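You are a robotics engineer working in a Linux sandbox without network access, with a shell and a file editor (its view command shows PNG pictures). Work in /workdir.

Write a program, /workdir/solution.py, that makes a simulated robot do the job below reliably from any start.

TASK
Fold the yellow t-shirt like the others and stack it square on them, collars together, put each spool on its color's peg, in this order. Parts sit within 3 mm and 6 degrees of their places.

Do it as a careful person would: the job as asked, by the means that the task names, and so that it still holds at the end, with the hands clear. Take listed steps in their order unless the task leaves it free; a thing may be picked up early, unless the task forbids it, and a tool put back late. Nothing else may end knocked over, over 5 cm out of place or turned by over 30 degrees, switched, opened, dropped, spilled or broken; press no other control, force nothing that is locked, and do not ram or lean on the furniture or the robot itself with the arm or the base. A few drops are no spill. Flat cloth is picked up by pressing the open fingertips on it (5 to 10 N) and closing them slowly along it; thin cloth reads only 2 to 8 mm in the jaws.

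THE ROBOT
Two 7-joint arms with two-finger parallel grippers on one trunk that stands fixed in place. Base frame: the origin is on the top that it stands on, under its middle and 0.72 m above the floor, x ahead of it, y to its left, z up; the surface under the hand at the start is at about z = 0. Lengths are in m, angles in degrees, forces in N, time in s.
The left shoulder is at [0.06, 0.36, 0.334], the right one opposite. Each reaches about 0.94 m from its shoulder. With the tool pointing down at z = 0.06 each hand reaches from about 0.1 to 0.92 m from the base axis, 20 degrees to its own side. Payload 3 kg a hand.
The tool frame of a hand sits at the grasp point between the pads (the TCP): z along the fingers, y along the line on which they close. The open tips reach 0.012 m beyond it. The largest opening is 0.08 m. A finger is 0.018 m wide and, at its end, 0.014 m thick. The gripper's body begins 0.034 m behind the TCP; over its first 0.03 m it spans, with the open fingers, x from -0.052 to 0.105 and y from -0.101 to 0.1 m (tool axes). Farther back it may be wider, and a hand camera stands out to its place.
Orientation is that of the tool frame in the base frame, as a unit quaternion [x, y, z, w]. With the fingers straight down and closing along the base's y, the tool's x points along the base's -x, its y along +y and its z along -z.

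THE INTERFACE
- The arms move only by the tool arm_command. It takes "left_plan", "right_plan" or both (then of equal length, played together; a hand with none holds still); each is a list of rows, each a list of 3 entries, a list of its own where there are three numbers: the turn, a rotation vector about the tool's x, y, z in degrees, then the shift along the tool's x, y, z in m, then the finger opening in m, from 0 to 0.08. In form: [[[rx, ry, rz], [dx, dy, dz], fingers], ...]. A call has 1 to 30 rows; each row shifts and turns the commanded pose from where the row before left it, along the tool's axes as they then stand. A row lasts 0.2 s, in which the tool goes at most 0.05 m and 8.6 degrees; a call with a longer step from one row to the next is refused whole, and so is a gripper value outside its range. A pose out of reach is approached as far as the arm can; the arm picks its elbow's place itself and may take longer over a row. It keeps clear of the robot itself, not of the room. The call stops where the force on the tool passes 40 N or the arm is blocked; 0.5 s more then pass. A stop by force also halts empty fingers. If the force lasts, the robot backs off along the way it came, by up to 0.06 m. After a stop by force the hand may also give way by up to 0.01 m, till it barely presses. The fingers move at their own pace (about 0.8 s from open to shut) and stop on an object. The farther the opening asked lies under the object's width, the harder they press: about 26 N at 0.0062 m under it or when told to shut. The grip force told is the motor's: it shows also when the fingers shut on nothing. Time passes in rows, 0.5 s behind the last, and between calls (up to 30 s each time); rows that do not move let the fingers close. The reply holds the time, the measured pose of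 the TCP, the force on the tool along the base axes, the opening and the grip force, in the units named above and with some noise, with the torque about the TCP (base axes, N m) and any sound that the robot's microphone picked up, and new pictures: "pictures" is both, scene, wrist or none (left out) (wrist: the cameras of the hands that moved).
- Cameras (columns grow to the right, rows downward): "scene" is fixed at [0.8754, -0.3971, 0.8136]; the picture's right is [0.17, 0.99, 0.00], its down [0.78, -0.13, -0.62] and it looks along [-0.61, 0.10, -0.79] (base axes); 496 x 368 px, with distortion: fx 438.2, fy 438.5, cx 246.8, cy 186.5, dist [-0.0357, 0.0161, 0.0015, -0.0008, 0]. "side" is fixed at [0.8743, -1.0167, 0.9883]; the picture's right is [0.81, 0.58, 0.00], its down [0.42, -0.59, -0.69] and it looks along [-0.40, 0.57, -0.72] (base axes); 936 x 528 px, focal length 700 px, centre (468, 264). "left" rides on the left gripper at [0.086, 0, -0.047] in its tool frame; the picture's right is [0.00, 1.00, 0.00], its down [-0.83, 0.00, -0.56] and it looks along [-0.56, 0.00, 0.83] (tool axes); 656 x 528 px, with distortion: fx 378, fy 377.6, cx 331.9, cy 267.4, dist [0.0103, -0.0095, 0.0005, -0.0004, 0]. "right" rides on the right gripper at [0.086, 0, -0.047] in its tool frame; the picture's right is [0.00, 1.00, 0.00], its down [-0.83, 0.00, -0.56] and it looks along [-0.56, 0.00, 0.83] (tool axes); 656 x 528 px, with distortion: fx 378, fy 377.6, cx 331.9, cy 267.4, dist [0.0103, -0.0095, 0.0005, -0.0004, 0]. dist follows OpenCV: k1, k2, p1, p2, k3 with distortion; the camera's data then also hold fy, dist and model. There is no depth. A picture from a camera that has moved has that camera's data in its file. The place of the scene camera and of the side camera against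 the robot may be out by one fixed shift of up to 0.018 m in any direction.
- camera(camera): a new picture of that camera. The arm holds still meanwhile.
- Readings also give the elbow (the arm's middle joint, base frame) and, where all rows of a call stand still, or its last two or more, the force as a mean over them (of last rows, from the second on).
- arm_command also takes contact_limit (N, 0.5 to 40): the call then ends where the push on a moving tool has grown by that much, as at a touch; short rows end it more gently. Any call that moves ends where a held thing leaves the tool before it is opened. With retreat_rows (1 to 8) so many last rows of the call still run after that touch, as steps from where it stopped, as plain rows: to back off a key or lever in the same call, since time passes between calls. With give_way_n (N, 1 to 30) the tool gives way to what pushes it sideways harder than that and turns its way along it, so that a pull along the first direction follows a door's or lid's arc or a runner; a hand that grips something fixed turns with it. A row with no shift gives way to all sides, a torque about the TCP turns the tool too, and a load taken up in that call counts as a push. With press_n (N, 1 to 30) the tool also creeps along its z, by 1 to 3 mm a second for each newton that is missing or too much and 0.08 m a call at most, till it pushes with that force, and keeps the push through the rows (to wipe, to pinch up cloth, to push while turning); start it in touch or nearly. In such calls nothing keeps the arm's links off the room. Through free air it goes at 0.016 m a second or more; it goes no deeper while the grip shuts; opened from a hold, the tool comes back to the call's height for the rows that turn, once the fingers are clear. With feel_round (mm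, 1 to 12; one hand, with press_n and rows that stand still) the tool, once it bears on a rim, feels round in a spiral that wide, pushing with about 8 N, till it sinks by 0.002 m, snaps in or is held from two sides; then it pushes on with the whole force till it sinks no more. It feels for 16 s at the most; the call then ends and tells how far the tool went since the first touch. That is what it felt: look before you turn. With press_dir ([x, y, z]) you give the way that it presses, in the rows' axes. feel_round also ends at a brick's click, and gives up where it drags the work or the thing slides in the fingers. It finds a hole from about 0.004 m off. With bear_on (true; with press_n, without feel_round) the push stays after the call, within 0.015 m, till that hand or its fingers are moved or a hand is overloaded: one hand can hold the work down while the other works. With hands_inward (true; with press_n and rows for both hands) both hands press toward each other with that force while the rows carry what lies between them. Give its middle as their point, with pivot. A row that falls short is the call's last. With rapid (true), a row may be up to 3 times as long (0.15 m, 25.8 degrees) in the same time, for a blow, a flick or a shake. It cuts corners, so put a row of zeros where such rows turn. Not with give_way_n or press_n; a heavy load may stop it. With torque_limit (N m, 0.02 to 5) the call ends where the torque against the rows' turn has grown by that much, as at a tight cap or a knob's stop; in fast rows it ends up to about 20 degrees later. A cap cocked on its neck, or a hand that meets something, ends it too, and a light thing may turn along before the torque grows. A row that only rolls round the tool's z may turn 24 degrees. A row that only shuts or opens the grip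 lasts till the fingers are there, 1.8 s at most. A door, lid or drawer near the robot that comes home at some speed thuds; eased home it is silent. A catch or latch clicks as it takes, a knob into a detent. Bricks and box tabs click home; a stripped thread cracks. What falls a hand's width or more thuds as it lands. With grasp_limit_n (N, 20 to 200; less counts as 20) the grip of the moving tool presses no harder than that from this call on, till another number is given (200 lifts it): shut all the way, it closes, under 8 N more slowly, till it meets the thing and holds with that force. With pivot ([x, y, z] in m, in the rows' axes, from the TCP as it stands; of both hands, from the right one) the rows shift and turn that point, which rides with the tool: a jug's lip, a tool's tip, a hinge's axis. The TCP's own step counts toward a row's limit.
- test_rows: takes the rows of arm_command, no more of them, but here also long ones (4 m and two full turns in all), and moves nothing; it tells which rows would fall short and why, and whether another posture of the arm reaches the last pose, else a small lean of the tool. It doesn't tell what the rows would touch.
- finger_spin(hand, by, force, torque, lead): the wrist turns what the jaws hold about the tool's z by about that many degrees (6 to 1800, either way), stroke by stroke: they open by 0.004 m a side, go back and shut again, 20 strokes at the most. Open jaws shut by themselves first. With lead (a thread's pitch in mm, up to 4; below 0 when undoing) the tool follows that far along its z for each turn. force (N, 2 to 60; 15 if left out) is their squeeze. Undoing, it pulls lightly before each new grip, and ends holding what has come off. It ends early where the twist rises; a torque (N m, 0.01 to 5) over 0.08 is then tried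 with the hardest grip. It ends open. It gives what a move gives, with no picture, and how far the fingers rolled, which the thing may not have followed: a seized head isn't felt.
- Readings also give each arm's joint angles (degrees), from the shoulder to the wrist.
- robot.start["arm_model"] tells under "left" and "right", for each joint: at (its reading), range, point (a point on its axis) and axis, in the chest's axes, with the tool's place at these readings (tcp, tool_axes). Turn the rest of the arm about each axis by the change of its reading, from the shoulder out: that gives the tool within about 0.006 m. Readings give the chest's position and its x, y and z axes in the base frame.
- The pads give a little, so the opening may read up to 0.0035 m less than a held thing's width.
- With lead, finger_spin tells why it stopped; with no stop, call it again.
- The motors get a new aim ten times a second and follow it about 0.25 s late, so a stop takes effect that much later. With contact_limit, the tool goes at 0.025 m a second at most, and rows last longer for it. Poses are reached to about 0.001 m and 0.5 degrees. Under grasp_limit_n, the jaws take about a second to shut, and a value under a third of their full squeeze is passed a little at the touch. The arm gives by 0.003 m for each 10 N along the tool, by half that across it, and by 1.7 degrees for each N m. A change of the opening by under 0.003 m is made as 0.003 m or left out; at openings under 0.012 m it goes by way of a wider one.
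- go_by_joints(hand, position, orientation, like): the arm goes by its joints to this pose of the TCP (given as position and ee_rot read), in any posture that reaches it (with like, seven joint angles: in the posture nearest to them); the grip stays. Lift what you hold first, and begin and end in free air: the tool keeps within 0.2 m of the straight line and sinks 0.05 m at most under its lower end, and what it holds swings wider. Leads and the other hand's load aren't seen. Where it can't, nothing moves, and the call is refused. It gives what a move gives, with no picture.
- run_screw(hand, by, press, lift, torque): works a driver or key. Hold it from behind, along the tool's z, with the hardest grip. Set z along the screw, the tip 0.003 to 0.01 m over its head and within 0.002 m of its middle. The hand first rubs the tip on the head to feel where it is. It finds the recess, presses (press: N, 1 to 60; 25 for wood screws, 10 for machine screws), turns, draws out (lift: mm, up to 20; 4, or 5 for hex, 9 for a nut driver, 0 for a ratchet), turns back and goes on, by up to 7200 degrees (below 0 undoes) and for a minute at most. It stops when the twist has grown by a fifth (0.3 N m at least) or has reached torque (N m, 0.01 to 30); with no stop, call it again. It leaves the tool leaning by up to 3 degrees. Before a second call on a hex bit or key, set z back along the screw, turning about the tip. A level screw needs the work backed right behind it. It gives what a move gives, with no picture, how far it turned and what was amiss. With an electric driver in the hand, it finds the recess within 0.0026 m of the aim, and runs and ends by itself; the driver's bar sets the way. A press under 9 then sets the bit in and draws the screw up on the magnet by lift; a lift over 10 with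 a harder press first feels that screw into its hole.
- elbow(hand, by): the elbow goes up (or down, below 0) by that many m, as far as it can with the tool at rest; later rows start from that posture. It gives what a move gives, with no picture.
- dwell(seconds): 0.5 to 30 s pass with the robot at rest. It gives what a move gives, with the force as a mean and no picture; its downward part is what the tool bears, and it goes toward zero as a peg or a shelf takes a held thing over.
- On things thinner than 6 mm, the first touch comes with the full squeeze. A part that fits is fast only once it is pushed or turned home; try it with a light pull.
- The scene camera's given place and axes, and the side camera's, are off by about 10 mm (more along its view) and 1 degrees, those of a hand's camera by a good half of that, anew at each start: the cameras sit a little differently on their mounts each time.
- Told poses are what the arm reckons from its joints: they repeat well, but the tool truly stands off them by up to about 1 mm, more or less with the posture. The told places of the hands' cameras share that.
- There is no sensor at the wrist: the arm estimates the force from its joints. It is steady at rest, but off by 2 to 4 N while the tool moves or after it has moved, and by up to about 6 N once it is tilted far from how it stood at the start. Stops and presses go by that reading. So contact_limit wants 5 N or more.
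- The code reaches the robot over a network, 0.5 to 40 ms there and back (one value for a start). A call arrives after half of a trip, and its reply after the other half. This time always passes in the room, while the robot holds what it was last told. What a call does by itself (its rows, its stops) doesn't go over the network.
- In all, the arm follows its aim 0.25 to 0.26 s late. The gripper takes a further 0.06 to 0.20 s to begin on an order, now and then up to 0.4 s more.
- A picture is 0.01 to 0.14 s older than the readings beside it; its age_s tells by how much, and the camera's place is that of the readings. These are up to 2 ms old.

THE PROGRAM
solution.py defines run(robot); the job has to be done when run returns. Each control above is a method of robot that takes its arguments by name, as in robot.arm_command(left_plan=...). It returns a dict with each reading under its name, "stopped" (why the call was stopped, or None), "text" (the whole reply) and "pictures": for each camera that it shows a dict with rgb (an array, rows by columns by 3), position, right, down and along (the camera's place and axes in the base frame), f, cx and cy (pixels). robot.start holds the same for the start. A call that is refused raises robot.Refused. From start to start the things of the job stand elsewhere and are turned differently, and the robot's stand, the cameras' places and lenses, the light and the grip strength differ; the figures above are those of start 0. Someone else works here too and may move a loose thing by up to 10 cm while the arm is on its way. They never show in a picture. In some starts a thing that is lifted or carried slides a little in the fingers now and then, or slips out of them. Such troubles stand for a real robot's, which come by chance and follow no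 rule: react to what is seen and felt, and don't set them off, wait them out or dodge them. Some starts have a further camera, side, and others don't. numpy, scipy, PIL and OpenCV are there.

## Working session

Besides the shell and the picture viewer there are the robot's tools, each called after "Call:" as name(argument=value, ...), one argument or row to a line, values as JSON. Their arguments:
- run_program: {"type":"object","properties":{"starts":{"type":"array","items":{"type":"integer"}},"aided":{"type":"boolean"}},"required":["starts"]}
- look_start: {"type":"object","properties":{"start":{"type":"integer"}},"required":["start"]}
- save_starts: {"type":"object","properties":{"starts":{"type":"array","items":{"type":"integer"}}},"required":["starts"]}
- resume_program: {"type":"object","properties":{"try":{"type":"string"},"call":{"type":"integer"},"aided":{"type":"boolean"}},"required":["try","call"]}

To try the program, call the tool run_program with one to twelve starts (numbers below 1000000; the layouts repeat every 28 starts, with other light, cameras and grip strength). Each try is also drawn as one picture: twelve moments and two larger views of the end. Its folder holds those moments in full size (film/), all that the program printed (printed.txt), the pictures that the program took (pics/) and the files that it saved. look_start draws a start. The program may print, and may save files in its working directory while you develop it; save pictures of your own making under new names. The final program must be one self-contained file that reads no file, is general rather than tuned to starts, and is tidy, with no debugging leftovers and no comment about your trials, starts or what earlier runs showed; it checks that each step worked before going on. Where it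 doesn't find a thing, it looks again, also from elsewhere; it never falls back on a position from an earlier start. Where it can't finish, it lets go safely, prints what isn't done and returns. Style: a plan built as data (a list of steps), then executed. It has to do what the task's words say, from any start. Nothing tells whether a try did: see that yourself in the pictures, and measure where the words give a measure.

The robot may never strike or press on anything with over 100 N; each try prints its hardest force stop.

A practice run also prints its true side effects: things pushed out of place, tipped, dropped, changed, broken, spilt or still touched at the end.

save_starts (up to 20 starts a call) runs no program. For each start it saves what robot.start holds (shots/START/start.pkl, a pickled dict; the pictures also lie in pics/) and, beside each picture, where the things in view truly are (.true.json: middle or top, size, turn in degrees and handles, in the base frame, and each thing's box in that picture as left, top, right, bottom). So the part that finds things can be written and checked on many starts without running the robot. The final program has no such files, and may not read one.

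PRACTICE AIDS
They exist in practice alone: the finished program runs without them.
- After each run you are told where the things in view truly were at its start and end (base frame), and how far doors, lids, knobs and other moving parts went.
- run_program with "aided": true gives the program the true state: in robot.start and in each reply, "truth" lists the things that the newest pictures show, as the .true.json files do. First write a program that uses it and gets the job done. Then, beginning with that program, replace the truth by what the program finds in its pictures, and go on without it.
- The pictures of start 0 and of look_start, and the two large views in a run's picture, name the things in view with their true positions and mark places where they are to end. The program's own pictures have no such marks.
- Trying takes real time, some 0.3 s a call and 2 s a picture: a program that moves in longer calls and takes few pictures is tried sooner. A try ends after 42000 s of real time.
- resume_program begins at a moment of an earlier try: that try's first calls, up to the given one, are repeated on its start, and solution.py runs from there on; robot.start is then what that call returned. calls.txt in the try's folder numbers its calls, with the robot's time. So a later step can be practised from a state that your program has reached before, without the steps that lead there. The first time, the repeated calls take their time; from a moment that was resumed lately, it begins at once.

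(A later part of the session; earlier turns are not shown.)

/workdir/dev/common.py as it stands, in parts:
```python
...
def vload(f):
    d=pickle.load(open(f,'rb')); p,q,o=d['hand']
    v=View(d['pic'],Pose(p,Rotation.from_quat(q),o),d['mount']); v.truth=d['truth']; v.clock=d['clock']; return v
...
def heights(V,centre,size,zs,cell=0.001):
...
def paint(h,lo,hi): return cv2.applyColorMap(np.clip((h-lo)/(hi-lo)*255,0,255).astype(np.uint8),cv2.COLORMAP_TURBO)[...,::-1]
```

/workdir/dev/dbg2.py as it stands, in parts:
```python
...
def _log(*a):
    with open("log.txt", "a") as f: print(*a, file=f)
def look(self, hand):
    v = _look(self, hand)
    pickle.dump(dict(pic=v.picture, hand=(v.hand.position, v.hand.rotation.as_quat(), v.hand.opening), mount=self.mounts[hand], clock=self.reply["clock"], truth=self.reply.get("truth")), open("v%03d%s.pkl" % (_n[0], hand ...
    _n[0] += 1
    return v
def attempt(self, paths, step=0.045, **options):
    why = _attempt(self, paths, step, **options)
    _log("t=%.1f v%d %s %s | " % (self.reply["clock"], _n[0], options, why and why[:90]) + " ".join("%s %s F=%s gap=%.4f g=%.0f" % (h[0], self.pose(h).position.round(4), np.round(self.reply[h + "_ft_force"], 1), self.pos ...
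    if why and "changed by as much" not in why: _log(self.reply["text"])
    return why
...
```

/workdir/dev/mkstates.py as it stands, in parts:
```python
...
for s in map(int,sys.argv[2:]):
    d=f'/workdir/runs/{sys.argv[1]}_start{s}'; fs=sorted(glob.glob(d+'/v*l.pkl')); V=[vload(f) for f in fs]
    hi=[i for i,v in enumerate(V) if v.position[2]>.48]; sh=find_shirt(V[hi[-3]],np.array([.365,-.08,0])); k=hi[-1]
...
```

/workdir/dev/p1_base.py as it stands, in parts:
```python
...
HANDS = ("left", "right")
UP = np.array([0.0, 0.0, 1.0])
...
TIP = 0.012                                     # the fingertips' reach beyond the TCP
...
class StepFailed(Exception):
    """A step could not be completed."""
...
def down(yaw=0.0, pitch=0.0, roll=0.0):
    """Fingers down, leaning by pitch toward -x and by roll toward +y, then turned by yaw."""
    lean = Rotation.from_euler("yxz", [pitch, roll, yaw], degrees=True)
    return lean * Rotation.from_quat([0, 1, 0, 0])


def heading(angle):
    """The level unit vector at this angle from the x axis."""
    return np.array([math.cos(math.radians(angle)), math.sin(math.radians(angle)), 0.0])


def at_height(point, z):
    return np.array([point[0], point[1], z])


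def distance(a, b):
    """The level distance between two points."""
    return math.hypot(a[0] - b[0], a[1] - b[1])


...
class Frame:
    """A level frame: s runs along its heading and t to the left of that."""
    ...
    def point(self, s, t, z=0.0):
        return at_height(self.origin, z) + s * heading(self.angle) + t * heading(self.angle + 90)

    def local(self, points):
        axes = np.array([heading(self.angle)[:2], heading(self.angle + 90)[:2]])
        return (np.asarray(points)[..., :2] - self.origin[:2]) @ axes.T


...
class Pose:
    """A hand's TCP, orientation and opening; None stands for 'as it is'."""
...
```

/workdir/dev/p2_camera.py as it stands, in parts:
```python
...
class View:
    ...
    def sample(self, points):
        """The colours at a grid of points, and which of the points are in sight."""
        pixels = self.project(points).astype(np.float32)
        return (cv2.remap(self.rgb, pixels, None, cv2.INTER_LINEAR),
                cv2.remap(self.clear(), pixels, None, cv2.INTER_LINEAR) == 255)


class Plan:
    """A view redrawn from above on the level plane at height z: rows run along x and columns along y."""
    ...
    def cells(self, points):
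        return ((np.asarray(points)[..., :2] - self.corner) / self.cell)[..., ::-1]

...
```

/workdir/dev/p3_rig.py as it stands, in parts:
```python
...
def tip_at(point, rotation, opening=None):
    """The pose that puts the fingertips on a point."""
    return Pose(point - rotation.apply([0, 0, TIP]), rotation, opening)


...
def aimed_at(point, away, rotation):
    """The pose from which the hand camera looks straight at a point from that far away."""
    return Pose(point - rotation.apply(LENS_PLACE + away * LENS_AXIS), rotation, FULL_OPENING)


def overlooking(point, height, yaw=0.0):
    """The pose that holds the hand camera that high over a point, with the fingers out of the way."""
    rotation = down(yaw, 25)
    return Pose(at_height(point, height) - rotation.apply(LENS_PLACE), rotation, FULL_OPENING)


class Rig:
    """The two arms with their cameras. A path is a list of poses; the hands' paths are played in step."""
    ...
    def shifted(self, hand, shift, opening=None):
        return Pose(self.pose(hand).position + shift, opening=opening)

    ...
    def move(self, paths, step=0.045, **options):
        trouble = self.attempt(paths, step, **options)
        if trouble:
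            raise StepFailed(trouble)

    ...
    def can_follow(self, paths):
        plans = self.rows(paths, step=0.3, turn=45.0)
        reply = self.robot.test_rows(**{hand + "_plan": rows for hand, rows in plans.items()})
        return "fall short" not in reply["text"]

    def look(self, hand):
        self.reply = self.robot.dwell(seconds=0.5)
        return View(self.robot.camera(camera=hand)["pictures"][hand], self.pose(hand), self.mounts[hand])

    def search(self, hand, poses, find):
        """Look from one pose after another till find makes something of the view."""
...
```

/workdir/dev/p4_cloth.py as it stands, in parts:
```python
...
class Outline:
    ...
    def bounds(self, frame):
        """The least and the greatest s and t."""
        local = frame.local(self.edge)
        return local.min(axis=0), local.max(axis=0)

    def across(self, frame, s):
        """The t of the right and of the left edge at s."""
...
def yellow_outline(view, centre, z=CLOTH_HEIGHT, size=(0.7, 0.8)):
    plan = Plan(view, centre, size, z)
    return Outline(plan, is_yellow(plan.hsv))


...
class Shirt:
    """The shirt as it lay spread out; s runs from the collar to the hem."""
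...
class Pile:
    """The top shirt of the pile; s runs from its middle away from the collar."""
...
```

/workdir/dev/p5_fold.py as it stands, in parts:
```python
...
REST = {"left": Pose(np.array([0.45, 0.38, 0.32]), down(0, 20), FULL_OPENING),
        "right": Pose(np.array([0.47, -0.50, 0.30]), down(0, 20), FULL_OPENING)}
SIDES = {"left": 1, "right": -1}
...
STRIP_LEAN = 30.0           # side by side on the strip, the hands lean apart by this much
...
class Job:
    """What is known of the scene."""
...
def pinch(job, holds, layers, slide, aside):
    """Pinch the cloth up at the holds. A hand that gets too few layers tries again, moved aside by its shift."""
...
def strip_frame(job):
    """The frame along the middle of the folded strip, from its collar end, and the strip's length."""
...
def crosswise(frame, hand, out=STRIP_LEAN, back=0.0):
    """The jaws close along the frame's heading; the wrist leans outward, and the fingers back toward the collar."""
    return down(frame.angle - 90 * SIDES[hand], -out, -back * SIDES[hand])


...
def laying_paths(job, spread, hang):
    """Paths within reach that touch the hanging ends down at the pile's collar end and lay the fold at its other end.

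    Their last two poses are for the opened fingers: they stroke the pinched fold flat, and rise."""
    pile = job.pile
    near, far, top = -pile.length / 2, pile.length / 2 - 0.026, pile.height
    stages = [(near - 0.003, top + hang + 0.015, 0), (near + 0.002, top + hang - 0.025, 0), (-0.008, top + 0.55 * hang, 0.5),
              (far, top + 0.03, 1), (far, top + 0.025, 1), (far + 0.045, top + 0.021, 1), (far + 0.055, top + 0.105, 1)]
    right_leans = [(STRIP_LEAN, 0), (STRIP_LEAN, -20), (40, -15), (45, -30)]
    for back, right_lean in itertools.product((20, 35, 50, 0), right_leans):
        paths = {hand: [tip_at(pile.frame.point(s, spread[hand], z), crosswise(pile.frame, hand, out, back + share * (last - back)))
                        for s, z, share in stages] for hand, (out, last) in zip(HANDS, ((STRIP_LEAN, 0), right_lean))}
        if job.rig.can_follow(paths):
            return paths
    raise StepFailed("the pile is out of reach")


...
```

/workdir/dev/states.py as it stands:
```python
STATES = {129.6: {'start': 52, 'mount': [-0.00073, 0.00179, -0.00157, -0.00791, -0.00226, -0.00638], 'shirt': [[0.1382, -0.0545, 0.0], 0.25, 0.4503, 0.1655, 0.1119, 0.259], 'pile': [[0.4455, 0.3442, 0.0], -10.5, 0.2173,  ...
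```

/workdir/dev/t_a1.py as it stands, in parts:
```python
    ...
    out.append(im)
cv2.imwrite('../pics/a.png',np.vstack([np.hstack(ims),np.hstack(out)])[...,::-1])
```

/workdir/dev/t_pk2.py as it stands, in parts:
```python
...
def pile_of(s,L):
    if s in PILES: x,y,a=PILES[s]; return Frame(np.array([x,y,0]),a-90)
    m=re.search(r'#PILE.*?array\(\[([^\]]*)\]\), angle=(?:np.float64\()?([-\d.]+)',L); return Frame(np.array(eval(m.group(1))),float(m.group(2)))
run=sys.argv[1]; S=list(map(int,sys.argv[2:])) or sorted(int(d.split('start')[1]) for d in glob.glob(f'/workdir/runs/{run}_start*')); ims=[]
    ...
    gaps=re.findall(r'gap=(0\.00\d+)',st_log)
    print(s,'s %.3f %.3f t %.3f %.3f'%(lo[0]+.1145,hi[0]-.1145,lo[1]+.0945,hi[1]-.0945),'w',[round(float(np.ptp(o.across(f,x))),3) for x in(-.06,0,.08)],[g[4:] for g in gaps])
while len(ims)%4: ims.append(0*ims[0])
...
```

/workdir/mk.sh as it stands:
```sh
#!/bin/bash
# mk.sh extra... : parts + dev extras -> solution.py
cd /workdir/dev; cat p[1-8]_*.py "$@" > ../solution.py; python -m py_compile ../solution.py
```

```bash
cd /workdir/dev; cat > xp.py <<'E'

def snap(rig, tag):
    from PIL import Image
    for cam in ("side", "scene"):
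        try: Image.fromarray(rig.robot.camera(camera=cam)["pictures"][cam]["rgb"]).save(f"{tag}_{cam}.png")
        except rig.robot.Refused: pass
def setup(robot):
    st = min(STATES.items(), key=lambda kv: abs(kv[0] - robot.start["clock"]))[1]
    job = Job(Rig(robot)); job.rig.mounts["left"] = np.array(st["mount"])
    o, a, *rest = st["shirt"]; job.shirt = Shirt(Frame(np.array(o), a), *rest)
    o, a, l, w = st["pile"]; job.pile = Pile(Frame(np.array(o), a), l, w, 0.036)
    job.middle = job.shirt.frame.point(job.shirt.length / 2, 0)
    _log("#PILE", job.pile)
    return job, st["start"]
def report(job, tag):
    rig, pile = job.rig, job.pile
    rig.attempt({"right": [REST["right"]]})
    for pose in [overlooking(pile.frame.origin, 0.45)] + [aimed_at(at_height(pile.frame.origin, .06), 0.3, down(0, 28, roll)) for roll in (0, 30, -30)]:
        rig.attempt({"left": [pose]})
        v = rig.look("left")
        if pose.position[2] > .36:
            o = yellow_outline(v, pile.frame.origin, 0.05, (.5, .5)); lo, hi = o.bounds(pile.frame)
            print(tag, "s %.3f %.3f t %.3f %.3f" % (lo[0], hi[0], lo[1], hi[1]), "w", [round(float(np.ptp(o.across(pile.frame, x))), 3) for x in (-.06, -.03, 0.01, .05, .08)])
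    y = [t for t in rig.reply.get("truth") or rig.robot.camera(camera="left").get("truth", []) if "yellow" in t["name"]]
    if y: y = y[0]; print(tag, y["top_z"], pile.frame.local(y["centre"]).round(3), pile.frame.local(np.array(y["corners"])).round(3).tolist(), pile.frame.local(y["neck"]).round(3))
E
cat > e15.py <<'E'

def lift2(job, s0, apart, opening=0.05):
    rig = job.rig
    frame, length = strip_frame(job)
    leftward = heading(frame.angle + 90)
    rig.move({hand: [tip_at(frame.point(s0, side * 0.2, 0.17), crosswise(frame, hand))] for hand, side in SIDES.items()})
    holds = {hand: tip_at(frame.point(s0, side * apart, 0.014), crosswise(frame, hand), opening) for hand, side in SIDES.items()}
    pinch(job, holds, 8, np.zeros(3), {hand: 0.004 * side * leftward for hand, side in SIDES.items()})
    rig.move({hand: [rig.shifted(hand, 0.03 * UP)] for hand in HANDS}, step=0.02)
    print("gaps", [rig.pose(h).opening for h in HANDS], "length", round(length, 3))
    spread = {hand: frame.local(rig.pose(hand).position + rig.pose(hand).rotation.apply([0, 0, TIP]))[1] for hand in HANDS}
    hang = length - s0
    rise = [(0.3, 0.5 * s0), (0.6, 0.9 * s0), (0.7, job.pile.height + hang + 0.005)]
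    rig.move({hand: [tip_at(frame.point(s0 - 0.1 * share, spread[hand], z), crosswise(frame, hand, back=20 * share / .7))
                     for share, z in rise] for hand in HANDS}, step=0.03)
    return spread, s0, hang
def paths2(job, spread, c, h):
    pile = job.pile
    e, top = -pile.length / 2, pile.height
    stages = [(e + 0.012, h + 0.005, 0), (e + 0.017, h - 0.03, 0), (e + 0.045, h - 0.065, 0), (e + 0.003, c - 0.008, 0), (e + 0.003, c - 0.022, 0),
              (e + 0.47 * c, 0.55 * c, 0.5), (e + c - 0.025, 0.035, 1), (e + c - 0.022, 0.026, 1),
              (e + c, 0.022, 1), (e + c + 0.005, 0.1, 1)]
    right_leans = [(STRIP_LEAN, 0), (STRIP_LEAN, -20), (40, -15), (45, -30)]
    for back, left_last, right_lean in itertools.product((20, 35, 50, 0), (0, 15), right_leans):
        paths = {hand: [tip_at(pile.frame.point(s, spread[hand], top + z), crosswise(pile.frame, hand, out, back + share * (last - back)))
                        for s, z, share in stages] for hand, (out, last) in zip(HANDS, ((STRIP_LEAN, left_last), right_lean))}
        if job.rig.can_follow(paths):
            print("back", back, left_last, right_lean)
            return paths
    raise StepFailed("the pile is out of reach")
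def run(robot):
    job, s = setup(robot); rig = job.rig
    paths = paths2(job, *lift2(job, 0.178, 0.042))
    snap(rig, "a0")
    rig.move({hand: path[:1] + [Pose()] * 3 for hand, path in paths.items()}, step=0.03); snap(rig, "a1")
    rig.move({hand: path[1:5] for hand, path in paths.items()}, step=0.02); snap(rig, "a2")
    rig.move({hand: path[5:8] for hand, path in paths.items()}, step=0.025); snap(rig, "a3")
    rig.move({hand: [replace(path[8], opening=0.05), Pose(), Pose()] for hand, path in paths.items()}, step=0.006); snap(rig, "a4")
    rig.move({hand: path[9:] for hand, path in paths.items()}, step=0.02)
    rig.attempt({hand: [tip_at(job.pile.frame.point(0.06, side * 0.16, 0.22), down(-45 * side, 0), 0.03)] for hand, side in SIDES.items()})
    snap(rig, "a5"); report(job, "laid")
E
cd ..; ./mk.sh dbg2.py states.py xp.py e15.py
```

```text
(no output)
```

Call:
resume_program(
  try="021_start52",
  call=84,
  aided=true,
)

```text
start 52: the program crashed; ended at 179 s after 37 calls; force stops 1, the hardest at 57 N; side effects: none; picture: runs/022_start52/film.png
truly, at the start (base frame, m): yellow t-shirt middle [0.356, -0.055, 0.002], its own corners (two of the hem, then the upper outer ends) [[0.587, 0.112, 0.002], [0.588, -0.221, 0.002], [0.241, -0.307, 0.003], [0.241, 0.197, 0.003]], the middle of its top edge [0.153, -0.055, 0.002], 100% lying open; red darning spool middle [0.515, -0.274, 0.022], turned 69.0 degrees; green darning spool middle [0.489, -0.389, 0.022], turned -97.0 degrees; white darning spool middle [0.374, -0.401, 0.022], turned 85.0 degrees; blue darning spool middle [0.414, -0.272, 0.022], turned 166.0 degrees; orange darning spool middle [0.444, -0.532, 0.022], turned -178.0 degrees; purple darning spool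 middle [0.564, -0.366, 0.022], turned -145.0 degrees; spool peg board middle [0.28, -0.44, 0.029], turned 90.0 degrees
truly, at the end (base frame, m): yellow t-shirt middle [0.443, 0.345, 0.062], its own corners (two of the hem, then the upper outer ends) [[0.362, 0.343, 0.049], [0.398, 0.409, 0.066], [0.421, 0.294, 0.076], [0.45, 0.397, 0.077]], the middle of its top edge [0.361, 0.339, 0.063], 19% lying open; red darning spool middle [0.515, -0.274, 0.022], turned 69.0 degrees; green darning spool middle [0.489, -0.389, 0.022], turned -97.0 degrees; white darning spool middle [0.374, -0.401, 0.022], turned 85.0 degrees; blue darning spool middle [0.414, -0.272, 0.022], turned 166.0 degrees; orange darning spool middle [0.444, -0.532, 0.022], turned -178.0 degrees; purple darning spool middle [0.564, -0.366, 0.022], turned -145.0 degrees; folded blue t-shirt middle [0.444, 0.344, 0.031], turned 78.0 degrees; spool peg board middle [0.28, -0.44, 0.029], turned 90.0 degrees; folded green t-shirt middle [0.448, 0.356, 0.01], turned 76.0 degrees
gaps [0.0064, 0.0067] length 0.448
back 20 0 (30.0, 0)
Traceback (most recent call last):
  File "solution.py", line 1422, in run
    snap(rig, "a5"); report(job, "laid")
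                     ~~~~~~^^^^^^^^^^^^^
  File "solution.py", line 1379, in report
    print(tag, "s %.3f %.3f t %.3f %.3f" % (lo[0], hi[0], lo[1], hi[1]), "w", [round(float(np.ptp(o.across(pile.frame, x))), 3) for x in (-.06, -.03, 0.01, .05, .08)])
                                                                                                  ~~~~~~~~^^^^^^^^^^^^^^^
  File "solution.py", line 385, in across
    raise NotSeen("a garment is shorter than expected")
<run_path>.NotSeen: a garment is shorter than expected
```

Call:
resume_program(
  try="021_start39",
  call=82,
  aided=true,
)

```text
start 39: the program crashed; ended at 153 s after 12 calls; force stops 0; side effects: hen tee is still touched; picture: runs/023_start39/film.png
truly, at the start (base frame, m): yellow t-shirt middle [0.356, -0.055, 0.002], its own corners (two of the hem, then the upper outer ends) [[0.587, 0.112, 0.002], [0.588, -0.221, 0.002], [0.241, -0.307, 0.003], [0.241, 0.197, 0.003]], the middle of its top edge [0.153, -0.055, 0.002], 100% lying open; red darning spool middle [0.533, -0.512, 0.022], turned 157.0 degrees; green darning spool middle [0.453, -0.437, 0.022], turned -174.0 degrees; white darning spool middle [0.396, -0.436, 0.022], turned -58.0 degrees; blue darning spool middle [0.542, -0.345, 0.022], turned -69.0 degrees; orange darning spool middle [0.506, -0.435, 0.022], turned 170.0 degrees; purple darning spool middle [0.348, -0.568, 0.022], turned 56.0 degrees; spool peg board middle [0.28, -0.44, 0.029], turned 90.0 degrees
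truly, at the end (base frame, m): yellow t-shirt middle [0.266, -0.005, 0.133], its own corners (two of the hem, then the upper outer ends) [[0.341, -0.045, 0.002], [0.343, 0.015, 0.002], [0.253, -0.064, 0.156], [0.244, 0.052, 0.142]], the middle of its top edge [0.243, -0.028, 0.074], 16% lying open; red darning spool middle [0.533, -0.512, 0.022], turned 157.0 degrees; green darning spool middle [0.453, -0.437, 0.022], turned -174.0 degrees; white darning spool middle [0.396, -0.436, 0.022], turned -58.0 degrees; blue darning spool middle [0.542, -0.345, 0.022], turned -69.0 degrees; orange darning spool middle [0.506, -0.435, 0.022], turned 170.0 degrees; purple darning spool middle [0.348, -0.568, 0.022], turned 56.0 degrees; folded blue t-shirt middle [0.338, 0.342, 0.031], turned 85.0 degrees; folded green t-shirt middle [0.34, 0.355, 0.01], turned 82.0 degrees
gaps [0.0067, 0.0068] length 0.444
Traceback (most recent call last):
  File "solution.py", line 1414, in run
    paths = paths2(job, *lift2(job, 0.178, 0.042))
                         ~~~~~^^^^^^^^^^^^^^^^^^^
  File "solution.py", line 1395, in lift2
    rig.move({hand: [tip_at(frame.point(s0 - 0.1 * share, spread[hand], z), crosswise(frame, hand, back=20 * share / .7))
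    ~~~~~~~~^^^^^^^^^^^^^^^^^^^^^^^^^^^^^^^^^^^^^^^^^^^^^^^^^^^^^^^^^^^^^^^^^^^^^^^^^^^^^^^^^^^^^^^^^^^^^^^^^^^^^^^^^^^^^
  File "solution.py", line 308, in move
    raise StepFailed(trouble)
<run_path>.StepFailed: a pose is out of reach
```

```bash
cd /workdir; ls runs/022_start52; cat runs/022_start52/log.txt | grep "^t=" | cut -c1-200; tail -3 runs/023_start39/log.txt | cut -c1-600; cat > dev/t_sn.py <<'E'
# t_sn.py RUNDIR : snapshots a*_side/scene cropped around the pile
import sys,glob,cv2,numpy as np
d='/workdir/runs/'+sys.argv[1]
rows=[]
for cam in('side','scene'):
    ims=[cv2.imread(f) for f in sorted(glob.glob(d+f'/a*_{cam}.png'))]
    x0,y0,x1,y1=(dict(side=(440,0,800,260),scene=(256,60,496,330)))[cam]
    ims=[cv2.resize(i[y0:y1,x0:x1],(560,int(560*(y1-y0)/(x1-x0))),interpolation=cv2.INTER_CUBIC) for i in ims]
    while len(ims)%3: ims.append(0*ims[0])
    if cam in sys.argv[2:] or len(sys.argv)==2: rows+=[np.hstack(ims[i:i+3]) for i in range(0,len(ims),3)]
cv2.imwrite('/workdir/pics/a.png',np.vstack(rows))
E
python dev/t_sn.py 022_start52
```

```text
a0_scene.png
a0_side.png
a1_scene.png
a1_side.png
a2_scene.png
a2_side.png
a3_scene.png
a3_side.png
a4_scene.png
a4_side.png
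a5_scene.png
a5_side.png
calls.txt
film
film.png
log.txt
pics
printed.txt
solution.py
v000l.pkl
v001l.pkl
t=131.0 v0 {} None | r [ 0.4692 -0.5002  0.3002] F=[-1.7 -1.  -0.6] gap=0.0794 g=0
t=131.7 v0 {} None | l [ 0.4217 -0.0543  0.4516] F=[-0.2  3.6  1. ] gap=0.0797 g=0
t=136.3 v1 {} None | l [0.3249 0.212  0.1806] F=[ 0.5  2.4 -1.4] gap=0.0797 g=0 r [ 0.3233 -0.2013  0.18  ] F=[0.7 1.3 0.9] gap=0.0794 g=0
t=140.2 v1 {} None | l [0.3256 0.054  0.0942] F=[ 0.3  1.6 -0.6] gap=0.0496 g=0 r [ 0.3233 -0.0414  0.0948] F=[-1.5 -0.2 -0.4] gap=0.0496 g=0
t=141.3 v1 {} None | l [0.3248 0.0531 0.0242] F=[-1.2  3.  -1.1] gap=0.0496 g=0 r [ 0.325  -0.0429  0.0243] F=[-1.   1.3  0.3] gap=0.0496 g=0
t=142.8 v1 {'press_n': 7.0} None | l [0.3249 0.0505 0.0196] F=[-1.5  3.2  3.7] gap=0.0496 g=0 r [ 0.3247 -0.0405  0.0206] F=[ 0.5 -1.9  5.3] gap=0.0496 g=0
t=144.3 v1 {'press_n': 7.0} None | l [0.3248 0.05   0.0194] F=[-0.9  4.6  5.4] gap=0.0496 g=0 r [ 0.3247 -0.0404  0.0207] F=[ 0.6 -0.6  4.3] gap=0.0496 g=0
t=145.9 v1 {'press_n': 7.0} None | l [0.3248 0.05   0.0194] F=[-0.9  4.6  5.4] gap=0.0496 g=0 r [ 0.3247 -0.0396  0.0205] F=[ 0.9 -3.1  5.9] gap=0.0496 g=0
t=149.3 v1 {'press_n': 7.0} None | l [0.325  0.0489 0.0193] F=[0.4 1.6 6.6] gap=0.0106 g=3 r [ 0.3251 -0.0386  0.0205] F=[-2.8  0.2  9.1] gap=0.0112 g=4
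t=151.2 v1 {} None | l [0.3248 0.0488 0.0204] F=[0.4 1.1 1.3] gap=0.0067 g=16 r [ 0.3247 -0.039   0.0214] F=[-2.1  2.   2.7] gap=0.0067 g=27
t=152.1 v1 {} None | l [0.3248 0.0493 0.049 ] F=[-1.3  0.3 -0.1] gap=0.0064 g=16 r [ 0.3242 -0.0398  0.0509] F=[ 0.   1.3 -0.6] gap=0.0067 g=27
t=154.8 v1 {} None | l [0.259  0.0484 0.3219] F=[-0.4  2.6 -1.3] gap=0.0064 g=16 r [ 0.2582 -0.0394  0.321 ] F=[-0.8  0.9 -2.3] gap=0.0067 g=27
t=158.9 v1 {} None | l [0.3623 0.4044 0.3205] F=[-0.8  1.9 -1.5] gap=0.0064 g=16 r [0.3457 0.3161 0.319 ] F=[-1.   1.3  0.7] gap=0.0067 g=27
t=161.8 v1 {} None | l [0.3536 0.4054 0.2018] F=[ 0.2  2.5 -1.1] gap=0.0064 g=15 r [0.3372 0.3186 0.202 ] F=[-0.4 -0.8  0.9] gap=0.0067 g=26
t=164.4 v1 {} None | l [0.4998 0.3779 0.0721] F=[-0.9  1.9  1. ] gap=0.0064 g=15 r [0.4832 0.2912 0.0728] F=[-1.8  0.4  1.7] gap=0.0067 g=27
t=166.6 v1 {} None | l [0.5213 0.3753 0.0693] F=[-1.   1.6  0.7] gap=0.0506 g=0 r [0.5053 0.2864 0.0678] F=[-1.8  2.6  1.3] gap=0.0506 g=0
t=168.4 v1 {} None | l [0.5264 0.3734 0.1458] F=[-1.   0.7 -2.4] gap=0.0502 g=0 r [0.5102 0.2853 0.1465] F=[ 0.7  0.  -1.2] gap=0.0506 g=0
t=171.7 v1 {} None | l [0.5336 0.4925 0.2316] F=[1.7 0.8 0.5] gap=0.0294 g=0 r [0.4752 0.1761 0.2314] F=[ 0.9  1.3 -0.7] gap=0.0294 g=0
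t=176.0 v1 {} None | r [ 0.4702 -0.5005  0.2988] F=[-1.3  1.  -1.3] gap=0.0800 g=0
t=177.9 v1 {} None | l [0.5041 0.3442 0.3707] F=[ 0.2  2.6 -1.2] gap=0.0800 g=0
right joints allow a turn about the tool's z of: [210.0, -120.0]
chest position: [-0.0, -0.0, 0.3342]
chest axes: [[1.0, 0.0, 0.0], [0.0, 1.0, 0.0], [0.0, 0.0, 1.0]]
```

View /workdir/pics/a.png

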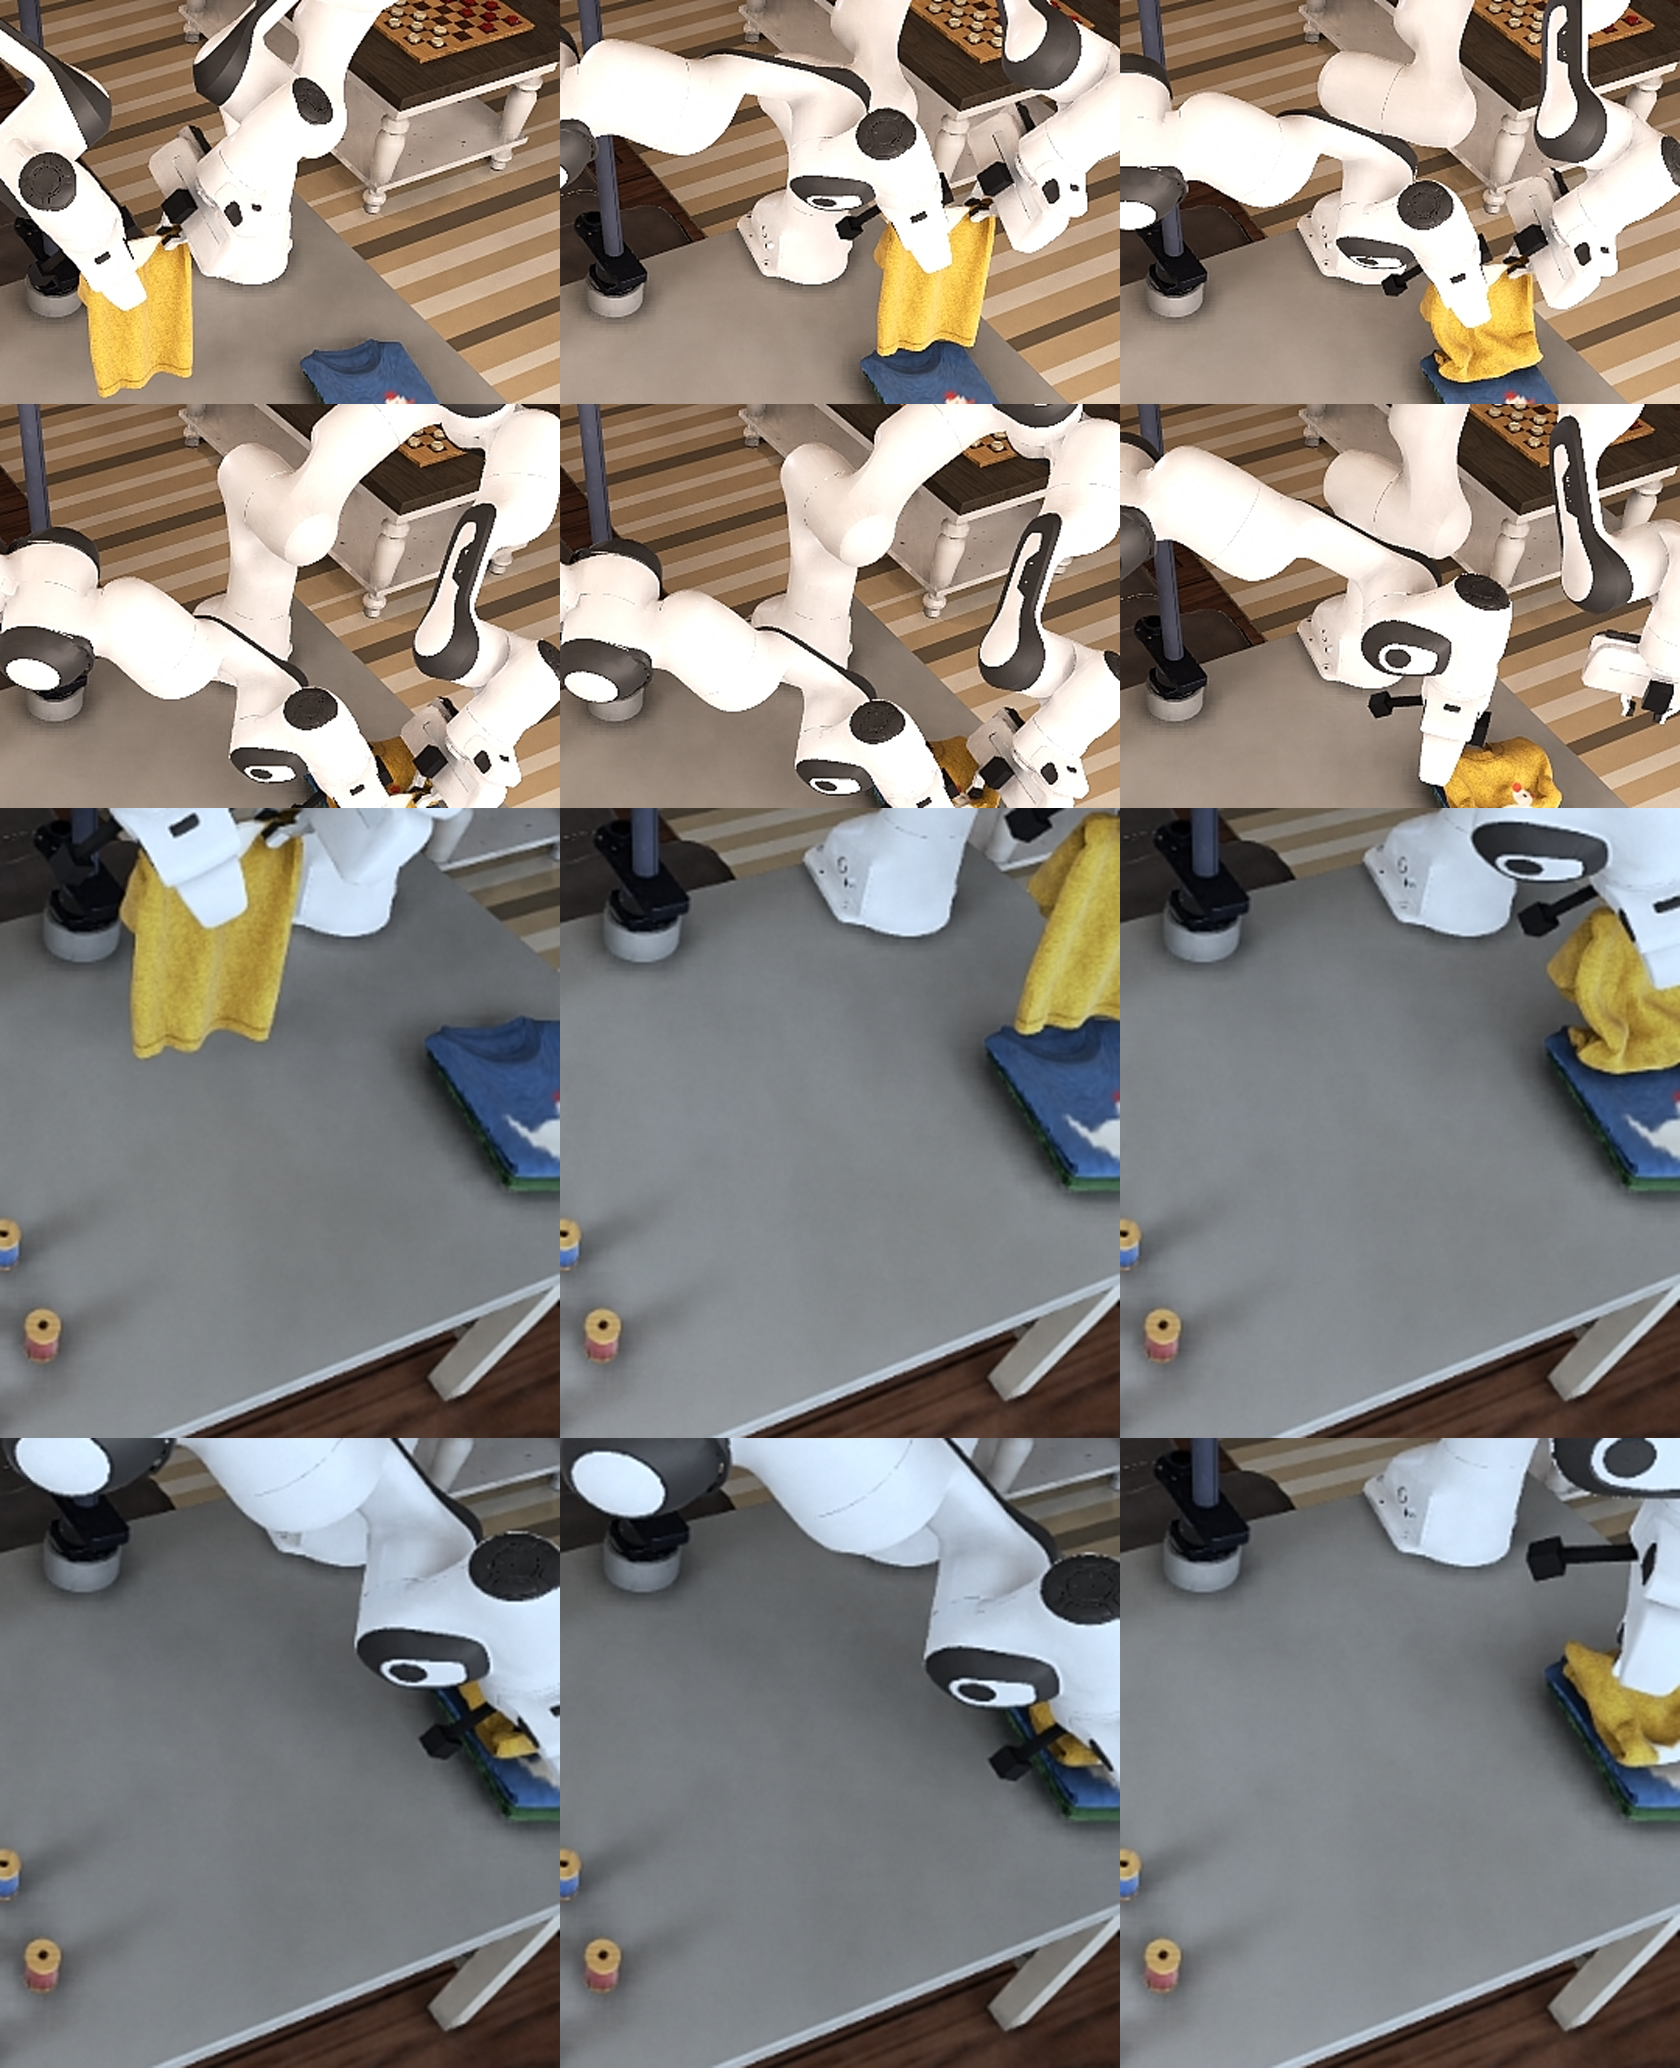

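```bash
cd /workdir/dev; cat > t_b2.py <<'E'
# t_b2.py RUNDIR... : packet views of experiment runs
from common import *
import re
ims=[]
for r in sys.argv[1:]:
    d='/workdir/runs/'+r; L=open(d+'/log.txt').read()
    m=re.search(r'#PILE.*?array\(\[([^\]]*)\]\), angle=(?:np.float64\()?([-\d.]+)',L); f=Frame(np.array(eval(m.group(1))),float(m.group(2)))
    for fn in sorted(glob.glob(d+'/v*l.pkl')):
        v=vload(fn)
        if not(.43<v.position[2]<.47 and distance(v.position,f.origin)<.03): continue
        ss,tt=np.mgrid[-150:160:.7,-140:140:.7]*.001
        im=v.sample(f.point(ss[...,None],tt[...,None],0.05))[0].copy()
        P=lambda s_,t_:(int((t_+.14)/.0007),int((s_+.15)/.0007))
        cv2.rectangle(im,P(-.109,-.089),P(.109,.089),(255,0,0),1); cv2.putText(im,r[:3]+'_'+r[9:]+' '+fn[-8:-5],(5,20),0,.6,(255,255,255),2); ims.append(im)
n=min(4,len(ims))
while len(ims)%n: ims.append(0*ims[0])
cv2.imwrite('../pics/a.png',np.vstack([np.hstack(ims[i:i+n]) for i in range(0,len(ims),n)])[...,::-1])
E
python t_b2.py 022_start52; grep -n "reach\|fall short\|joint" ../runs/023_start39/log.txt | tail -5 | cut -c1-500
```

```text
19:left_joint angles: [-37.6, 41.7, 88.6, 134.9, 163.3, -32.8, -207.5]
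21:left hand out of reach, approached as far as the arm can: row 7 (row 7: joint 5, 6, 7 at its end (1 is at the shoulder); short by 0.021 m and 1.0 degrees)
28:right_joint angles: [-15.7, -47.2, 61.2, 159.6, 81.3, 76.0, -91.0]
30:left joints allow a turn about the tool's z of: [0.0, -320.0]
31:right joints allow a turn about the tool's z of: [210.0, -120.0]
```

View /workdir/pics/a.png

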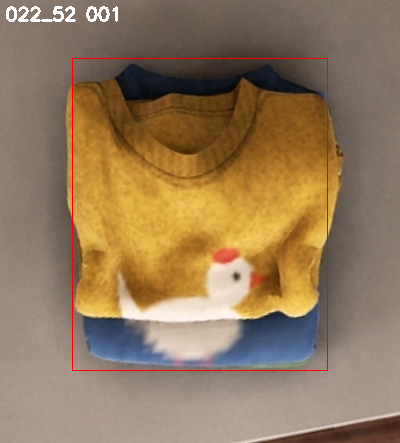

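```bash
cd /workdir/dev
python - <<'E'
import re
s=open('xp.py').read()
s=s.replace('''    for cam in ("side", "scene"):''','''    for cam in ("side", "scene", "left", "right"):''')
s=s.replace('''[round(float(np.ptp(o.across(pile.frame, x))), 3) for x in (-.06, -.03, 0.01, .05, .08)])''','''[round(float(np.ptp(o.across(pile.frame, lo[0] + x * (hi[0] - lo[0])))), 3) for x in (.22, .35, .5, .7, .88)])''')
s=s.replace('''    for pose in [overlooking(pile.frame.origin, 0.45)] + [aimed_at(at_height(pile.frame.origin, .06), 0.3, down(0, 28, roll)) for roll in (0, 30, -30)]:''','''    for pose in [overlooking(pile.frame.origin, 0.45)] + [aimed_at(at_height(pile.frame.origin, .06), 0.3, down(0, 28, roll)) for roll in (25, -25)]:''')
open('xp.py','w').write(s)
E
cat > e16.py <<'E'

def lift2(job, off, apart, opening):
    rig = job.rig
    frame, length = strip_frame(job)
    leftward, s0 = heading(frame.angle + 90), length / 2 + off
    rig.move({hand: [tip_at(frame.point(s0, side * 0.2, 0.17), crosswise(frame, hand))] for hand, side in SIDES.items()})
    holds = {hand: tip_at(frame.point(s0, side * apart, 0.014), crosswise(frame, hand), opening) for hand, side in SIDES.items()}
    pinch(job, holds, 8, np.zeros(3), {hand: 0.004 * side * leftward for hand, side in SIDES.items()})
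    rig.move({hand: [rig.shifted(hand, 0.03 * UP)] for hand in HANDS}, step=0.02)
    print("gaps", [rig.pose(h).opening for h in HANDS], "length", round(length, 3))
    spread = {hand: frame.local(rig.pose(hand).position + rig.pose(hand).rotation.apply([0, 0, TIP]))[1] for hand in HANDS}
    hang = s0 - opening / 2
    rise = [(0.3, 0.5 * hang), (0.9, 0.9 * hang), (1.0, job.pile.height + hang + 0.035)]
    rig.move({hand: [tip_at(frame.point(s0 - 0.1 * share, spread[hand], z), crosswise(frame, hand, back=20 * share))
                     for share, z in rise] for hand in HANDS}, step=0.03)
    print(rig.reply["left_joint angles"], rig.reply["right_joint angles"])
    return spread, hang
def paths2(job, spread, hang):
    pile = job.pile
    e, top = -pile.length / 2, pile.height
    stages = [(e - 0.003, hang + 0.035, 0), (e + 0.002, hang, 0), (e + 0.5 * hang, 0.62 * hang, 0.5), (e + hang - 0.008, 0.036, 1), (e + hang - 0.006, 0.03, 1),
              (e + hang + 0.05, 0.027, 1), (e + hang + 0.06, 0.11, 1)]
    right_leans = [(STRIP_LEAN, 0), (STRIP_LEAN, -20), (40, -15), (45, -30)]
    for back, left_last, right_lean in itertools.product((20, 35, 50, 0), (0, 15), right_leans):
        paths = {hand: [tip_at(pile.frame.point(s, spread[hand], top + z), crosswise(pile.frame, hand, out, back + share * (last - back)))
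                        for s, z, share in stages] for hand, (out, last) in zip(HANDS, ((STRIP_LEAN, left_last), right_lean))}
        if job.rig.can_follow(paths):
            print("back", back, left_last, right_lean)
            return paths
    raise StepFailed("the pile is out of reach")
def run(robot):
    job, s = setup(robot); rig = job.rig
    paths = paths2(job, *lift2(job, 0.0, 0.04, 0.08))
    snap(rig, "a0")
    rig.move({hand: path[:1] + [Pose()] * 3 for hand, path in paths.items()}, step=0.03); snap(rig, "a1")
    rig.move({hand: path[1:3] for hand, path in paths.items()}, step=0.025); snap(rig, "a2")
    rig.move({hand: path[3:5] for hand, path in paths.items()}, step=0.025); snap(rig, "a3")
    rig.move({hand: [Pose(opening=0.03), path[5]] for hand, path in paths.items()}, step=0.015); snap(rig, "a4")
    rig.move({hand: path[6:] for hand, path in paths.items()}, step=0.02)
    rig.attempt({hand: [tip_at(job.pile.frame.point(0.06, side * 0.16, 0.22), down(-45 * side, 0), 0.03)] for hand, side in SIDES.items()})
    snap(rig, "a5"); report(job, "laid")
E
cd ..; ./mk.sh dbg2.py states.py xp.py e16.py
```

```text
(no output)
```

Call:
resume_program(
  try="021_start52",
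  call=84,
  aided=true,
)

```text
start 52: the program ran to its end; ended at 184 s after 54 calls; force stops 0; side effects: none; picture: runs/024_start52/film.png
truly, at the start (base frame, m): yellow t-shirt middle [0.356, -0.055, 0.002], its own corners (two of the hem, then the upper outer ends) [[0.587, 0.112, 0.002], [0.588, -0.221, 0.002], [0.241, -0.307, 0.003], [0.241, 0.197, 0.003]], the middle of its top edge [0.153, -0.055, 0.002], 100% lying open; red darning spool middle [0.515, -0.274, 0.022], turned 69.0 degrees; green darning spool middle [0.489, -0.389, 0.022], turned -97.0 degrees; white darning spool middle [0.374, -0.401, 0.022], turned 85.0 degrees; blue darning spool middle [0.414, -0.272, 0.022], turned 166.0 degrees; orange darning spool middle [0.444, -0.532, 0.022], turned -178.0 degrees; purple darning spool middle [0.564, -0.366, 0.022], turned -145.0 degrees; spool peg board middle [0.28, -0.44, 0.029], turned 90.0 degrees
truly, at the end (base frame, m): yellow t-shirt middle [0.468, 0.339, 0.054], its own corners (two of the hem, then the upper outer ends) [[0.354, 0.334, 0.052], [0.363, 0.389, 0.05], [0.416, 0.3, 0.051], [0.451, 0.398, 0.06]], the middle of its top edge [0.366, 0.352, 0.055], 25% lying open; red darning spool middle [0.515, -0.274, 0.022], turned 69.0 degrees; green darning spool middle [0.489, -0.389, 0.022], turned -97.0 degrees; white darning spool middle [0.374, -0.401, 0.022], turned 85.0 degrees; blue darning spool middle [0.414, -0.272, 0.022], turned 166.0 degrees; orange darning spool middle [0.444, -0.532, 0.022], turned -178.0 degrees; purple darning spool middle [0.564, -0.366, 0.022], turned -145.0 degrees; folded blue t-shirt middle [0.444, 0.344, 0.031], turned 78.0 degrees; folded green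 t-shirt middle [0.448, 0.356, 0.01], turned 76.0 degrees; spool peg board middle [0.28, -0.44, 0.029], turned 90.0 degrees
gaps [0.009, 0.0083] length 0.447
[79.8, -33.5, -36.8, 162.3, 24.1, 38.0, -56.5] [19.8, -27.9, 25.5, 157.8, 59.4, 56.4, -80.1]
back 20 0 (30.0, 0)
laid s -0.096 0.127 t -0.093 0.102 w [0.194, 0.193, 0.184, 0.175, 0.169]
laid 0.084 [ 0.023 -0.001] [[-0.082, -0.085], [0.112, -0.08], [0.114, 0.078], [-0.075, 0.086]] [-0.08  -0.007]
```

```bash
cd /workdir/dev; cat > t_sn2.py <<'E'
# t_sn2.py RUNDIR tags... : hand camera snapshots + packet
import sys,glob,cv2,numpy as np
d='/workdir/runs/'+sys.argv[1]
rows=[np.hstack([cv2.resize(cv2.imread(f'{d}/{t}_{cam}.png'),(410,330),interpolation=cv2.INTER_AREA) for t in sys.argv[2:]]) for cam in('left','right')]
p=cv2.imread('/workdir/pics/a.png'); im=np.vstack(rows)
cv2.imwrite('/workdir/pics/a.png',np.hstack([im,np.pad(p,((0,max(0,660-p.shape[0])),(0,0),(0,0)))[:660]]))
E
python t_b2.py 024_start52; python t_sn2.py 024_start52 a1 a2 a3
```

```text
(no output)
```

View /workdir/pics/a.png

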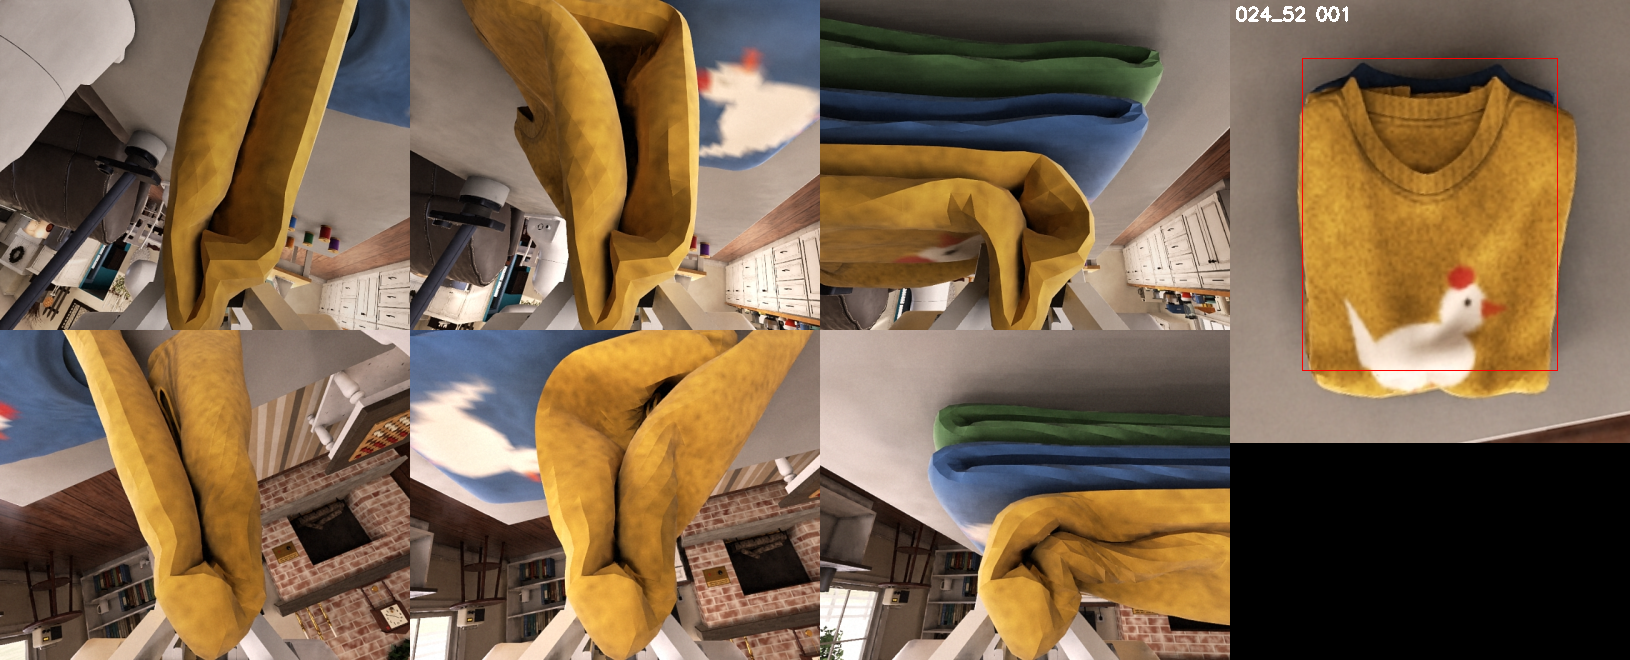

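```bash
cd /workdir/dev; cat t_y.py; cat > t_b3.py <<'E'
# t_b3.py RUNDIR... : packet + height map + oblique views of experiment runs
from common import *
import re
rows=[]
for r in sys.argv[1:]:
    d='/workdir/runs/'+r; L=open(d+'/log.txt').read()
    m=re.search(r'#PILE.*?array\(\[([^\]]*)\]\), angle=(?:np.float64\()?([-\d.]+)',L); f=Frame(np.array(eval(m.group(1))),float(m.group(2)))
    V=[vload(fn) for fn in sorted(glob.glob(d+'/v*l.pkl'))]
    for k,v in enumerate(V):
        if not(.43<v.position[2]<.47 and distance(v.position,f.origin)<.03 and k+2<len(V) and abs(V[k+1].position[2]-.33)<.06 and abs(V[k+2].position[2]-.33)<.06): continue
        ss,tt=np.mgrid[-150:160:1,-140:140:1]*.001
        im=v.sample(f.point(ss[...,None],tt[...,None],0.05))[0].copy()
        P=lambda s_,t_:(int((t_+.14)/.001),int((s_+.15)/.001))
        h=heights(V[k:k+3],f.origin,(.4,.4),np.arange(.03,.096,.002)).astype(np.float32)
        c=Plan(v,f.origin,(.4,.4),.05).cells(f.point(ss[...,None],tt[...,None],0.05)).astype(np.float32)
        h=cv2.remap(h,c,None,cv2.INTER_NEAREST); hm=paint(h,.035,.09).copy()
        for i in(im,hm): cv2.rectangle(i,P(-.109,-.089),P(.109,.089),(255,0,0),1)
        cv2.putText(im,r[:3]+'_'+r[9:],(5,20),0,.6,(255,255,255),2)
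        print(r,'profile',[int(1000*np.median(h[int((x+.15)*1000),80:200])) for x in np.arange(-.07,.121,.015)])
        rows.append(np.hstack([im,hm]+[cv2.resize(w.rgb[40:440,128:528],(310,310),interpolation=cv2.INTER_AREA) for w in V[k+1:k+3]]))
cv2.imwrite('../pics/a.png',np.vstack(rows)[...,::-1])
E
python t_b3.py 024_start52
```

```text
# t_y.py RUN_DIR... : for each triple of views: top view, side view, height map, profile
from common import *
rows=[]
for d in sys.argv[1:]:
    V=[vload(f) for f in sorted(glob.glob(f'/workdir/runs/{d}/v*l.pkl'))]
    for i in range(0,len(V),3):
        T=V[i:i+3]; b=named(T[0],'blue t-shirt')[0]; c=np.array(b['centre'])
        h=heights(T,c,(0.3,0.26),np.arange(0.036,0.092,0.002)); P=Plan(T[0],c,(0.3,0.26),0.06)
        m=cv2.erode(is_yellow(P.hsv).astype(np.uint8),disc(5))>0
        print(d,i,'pct',np.percentile(h[m],[5,25,50,75,95,99]).round(3))
        side=T[1].rgb; u,v=T[1].project(at_height(c,.05)).astype(int); side=cv2.resize(side[max(v-180,0):v+180,max(u-156,0):u+156],(260,300))
        rows.append(np.vstack([P.rgb,paint(h,.04,.085)*m[...,None],side]))
cv2.imwrite('../pics/a.png',np.hstack(rows)[...,::-1])
024_start52 profile [60, 60, 62, 64, 64, 66, 66, 64, 66, 66, 66, 66, 66]
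```

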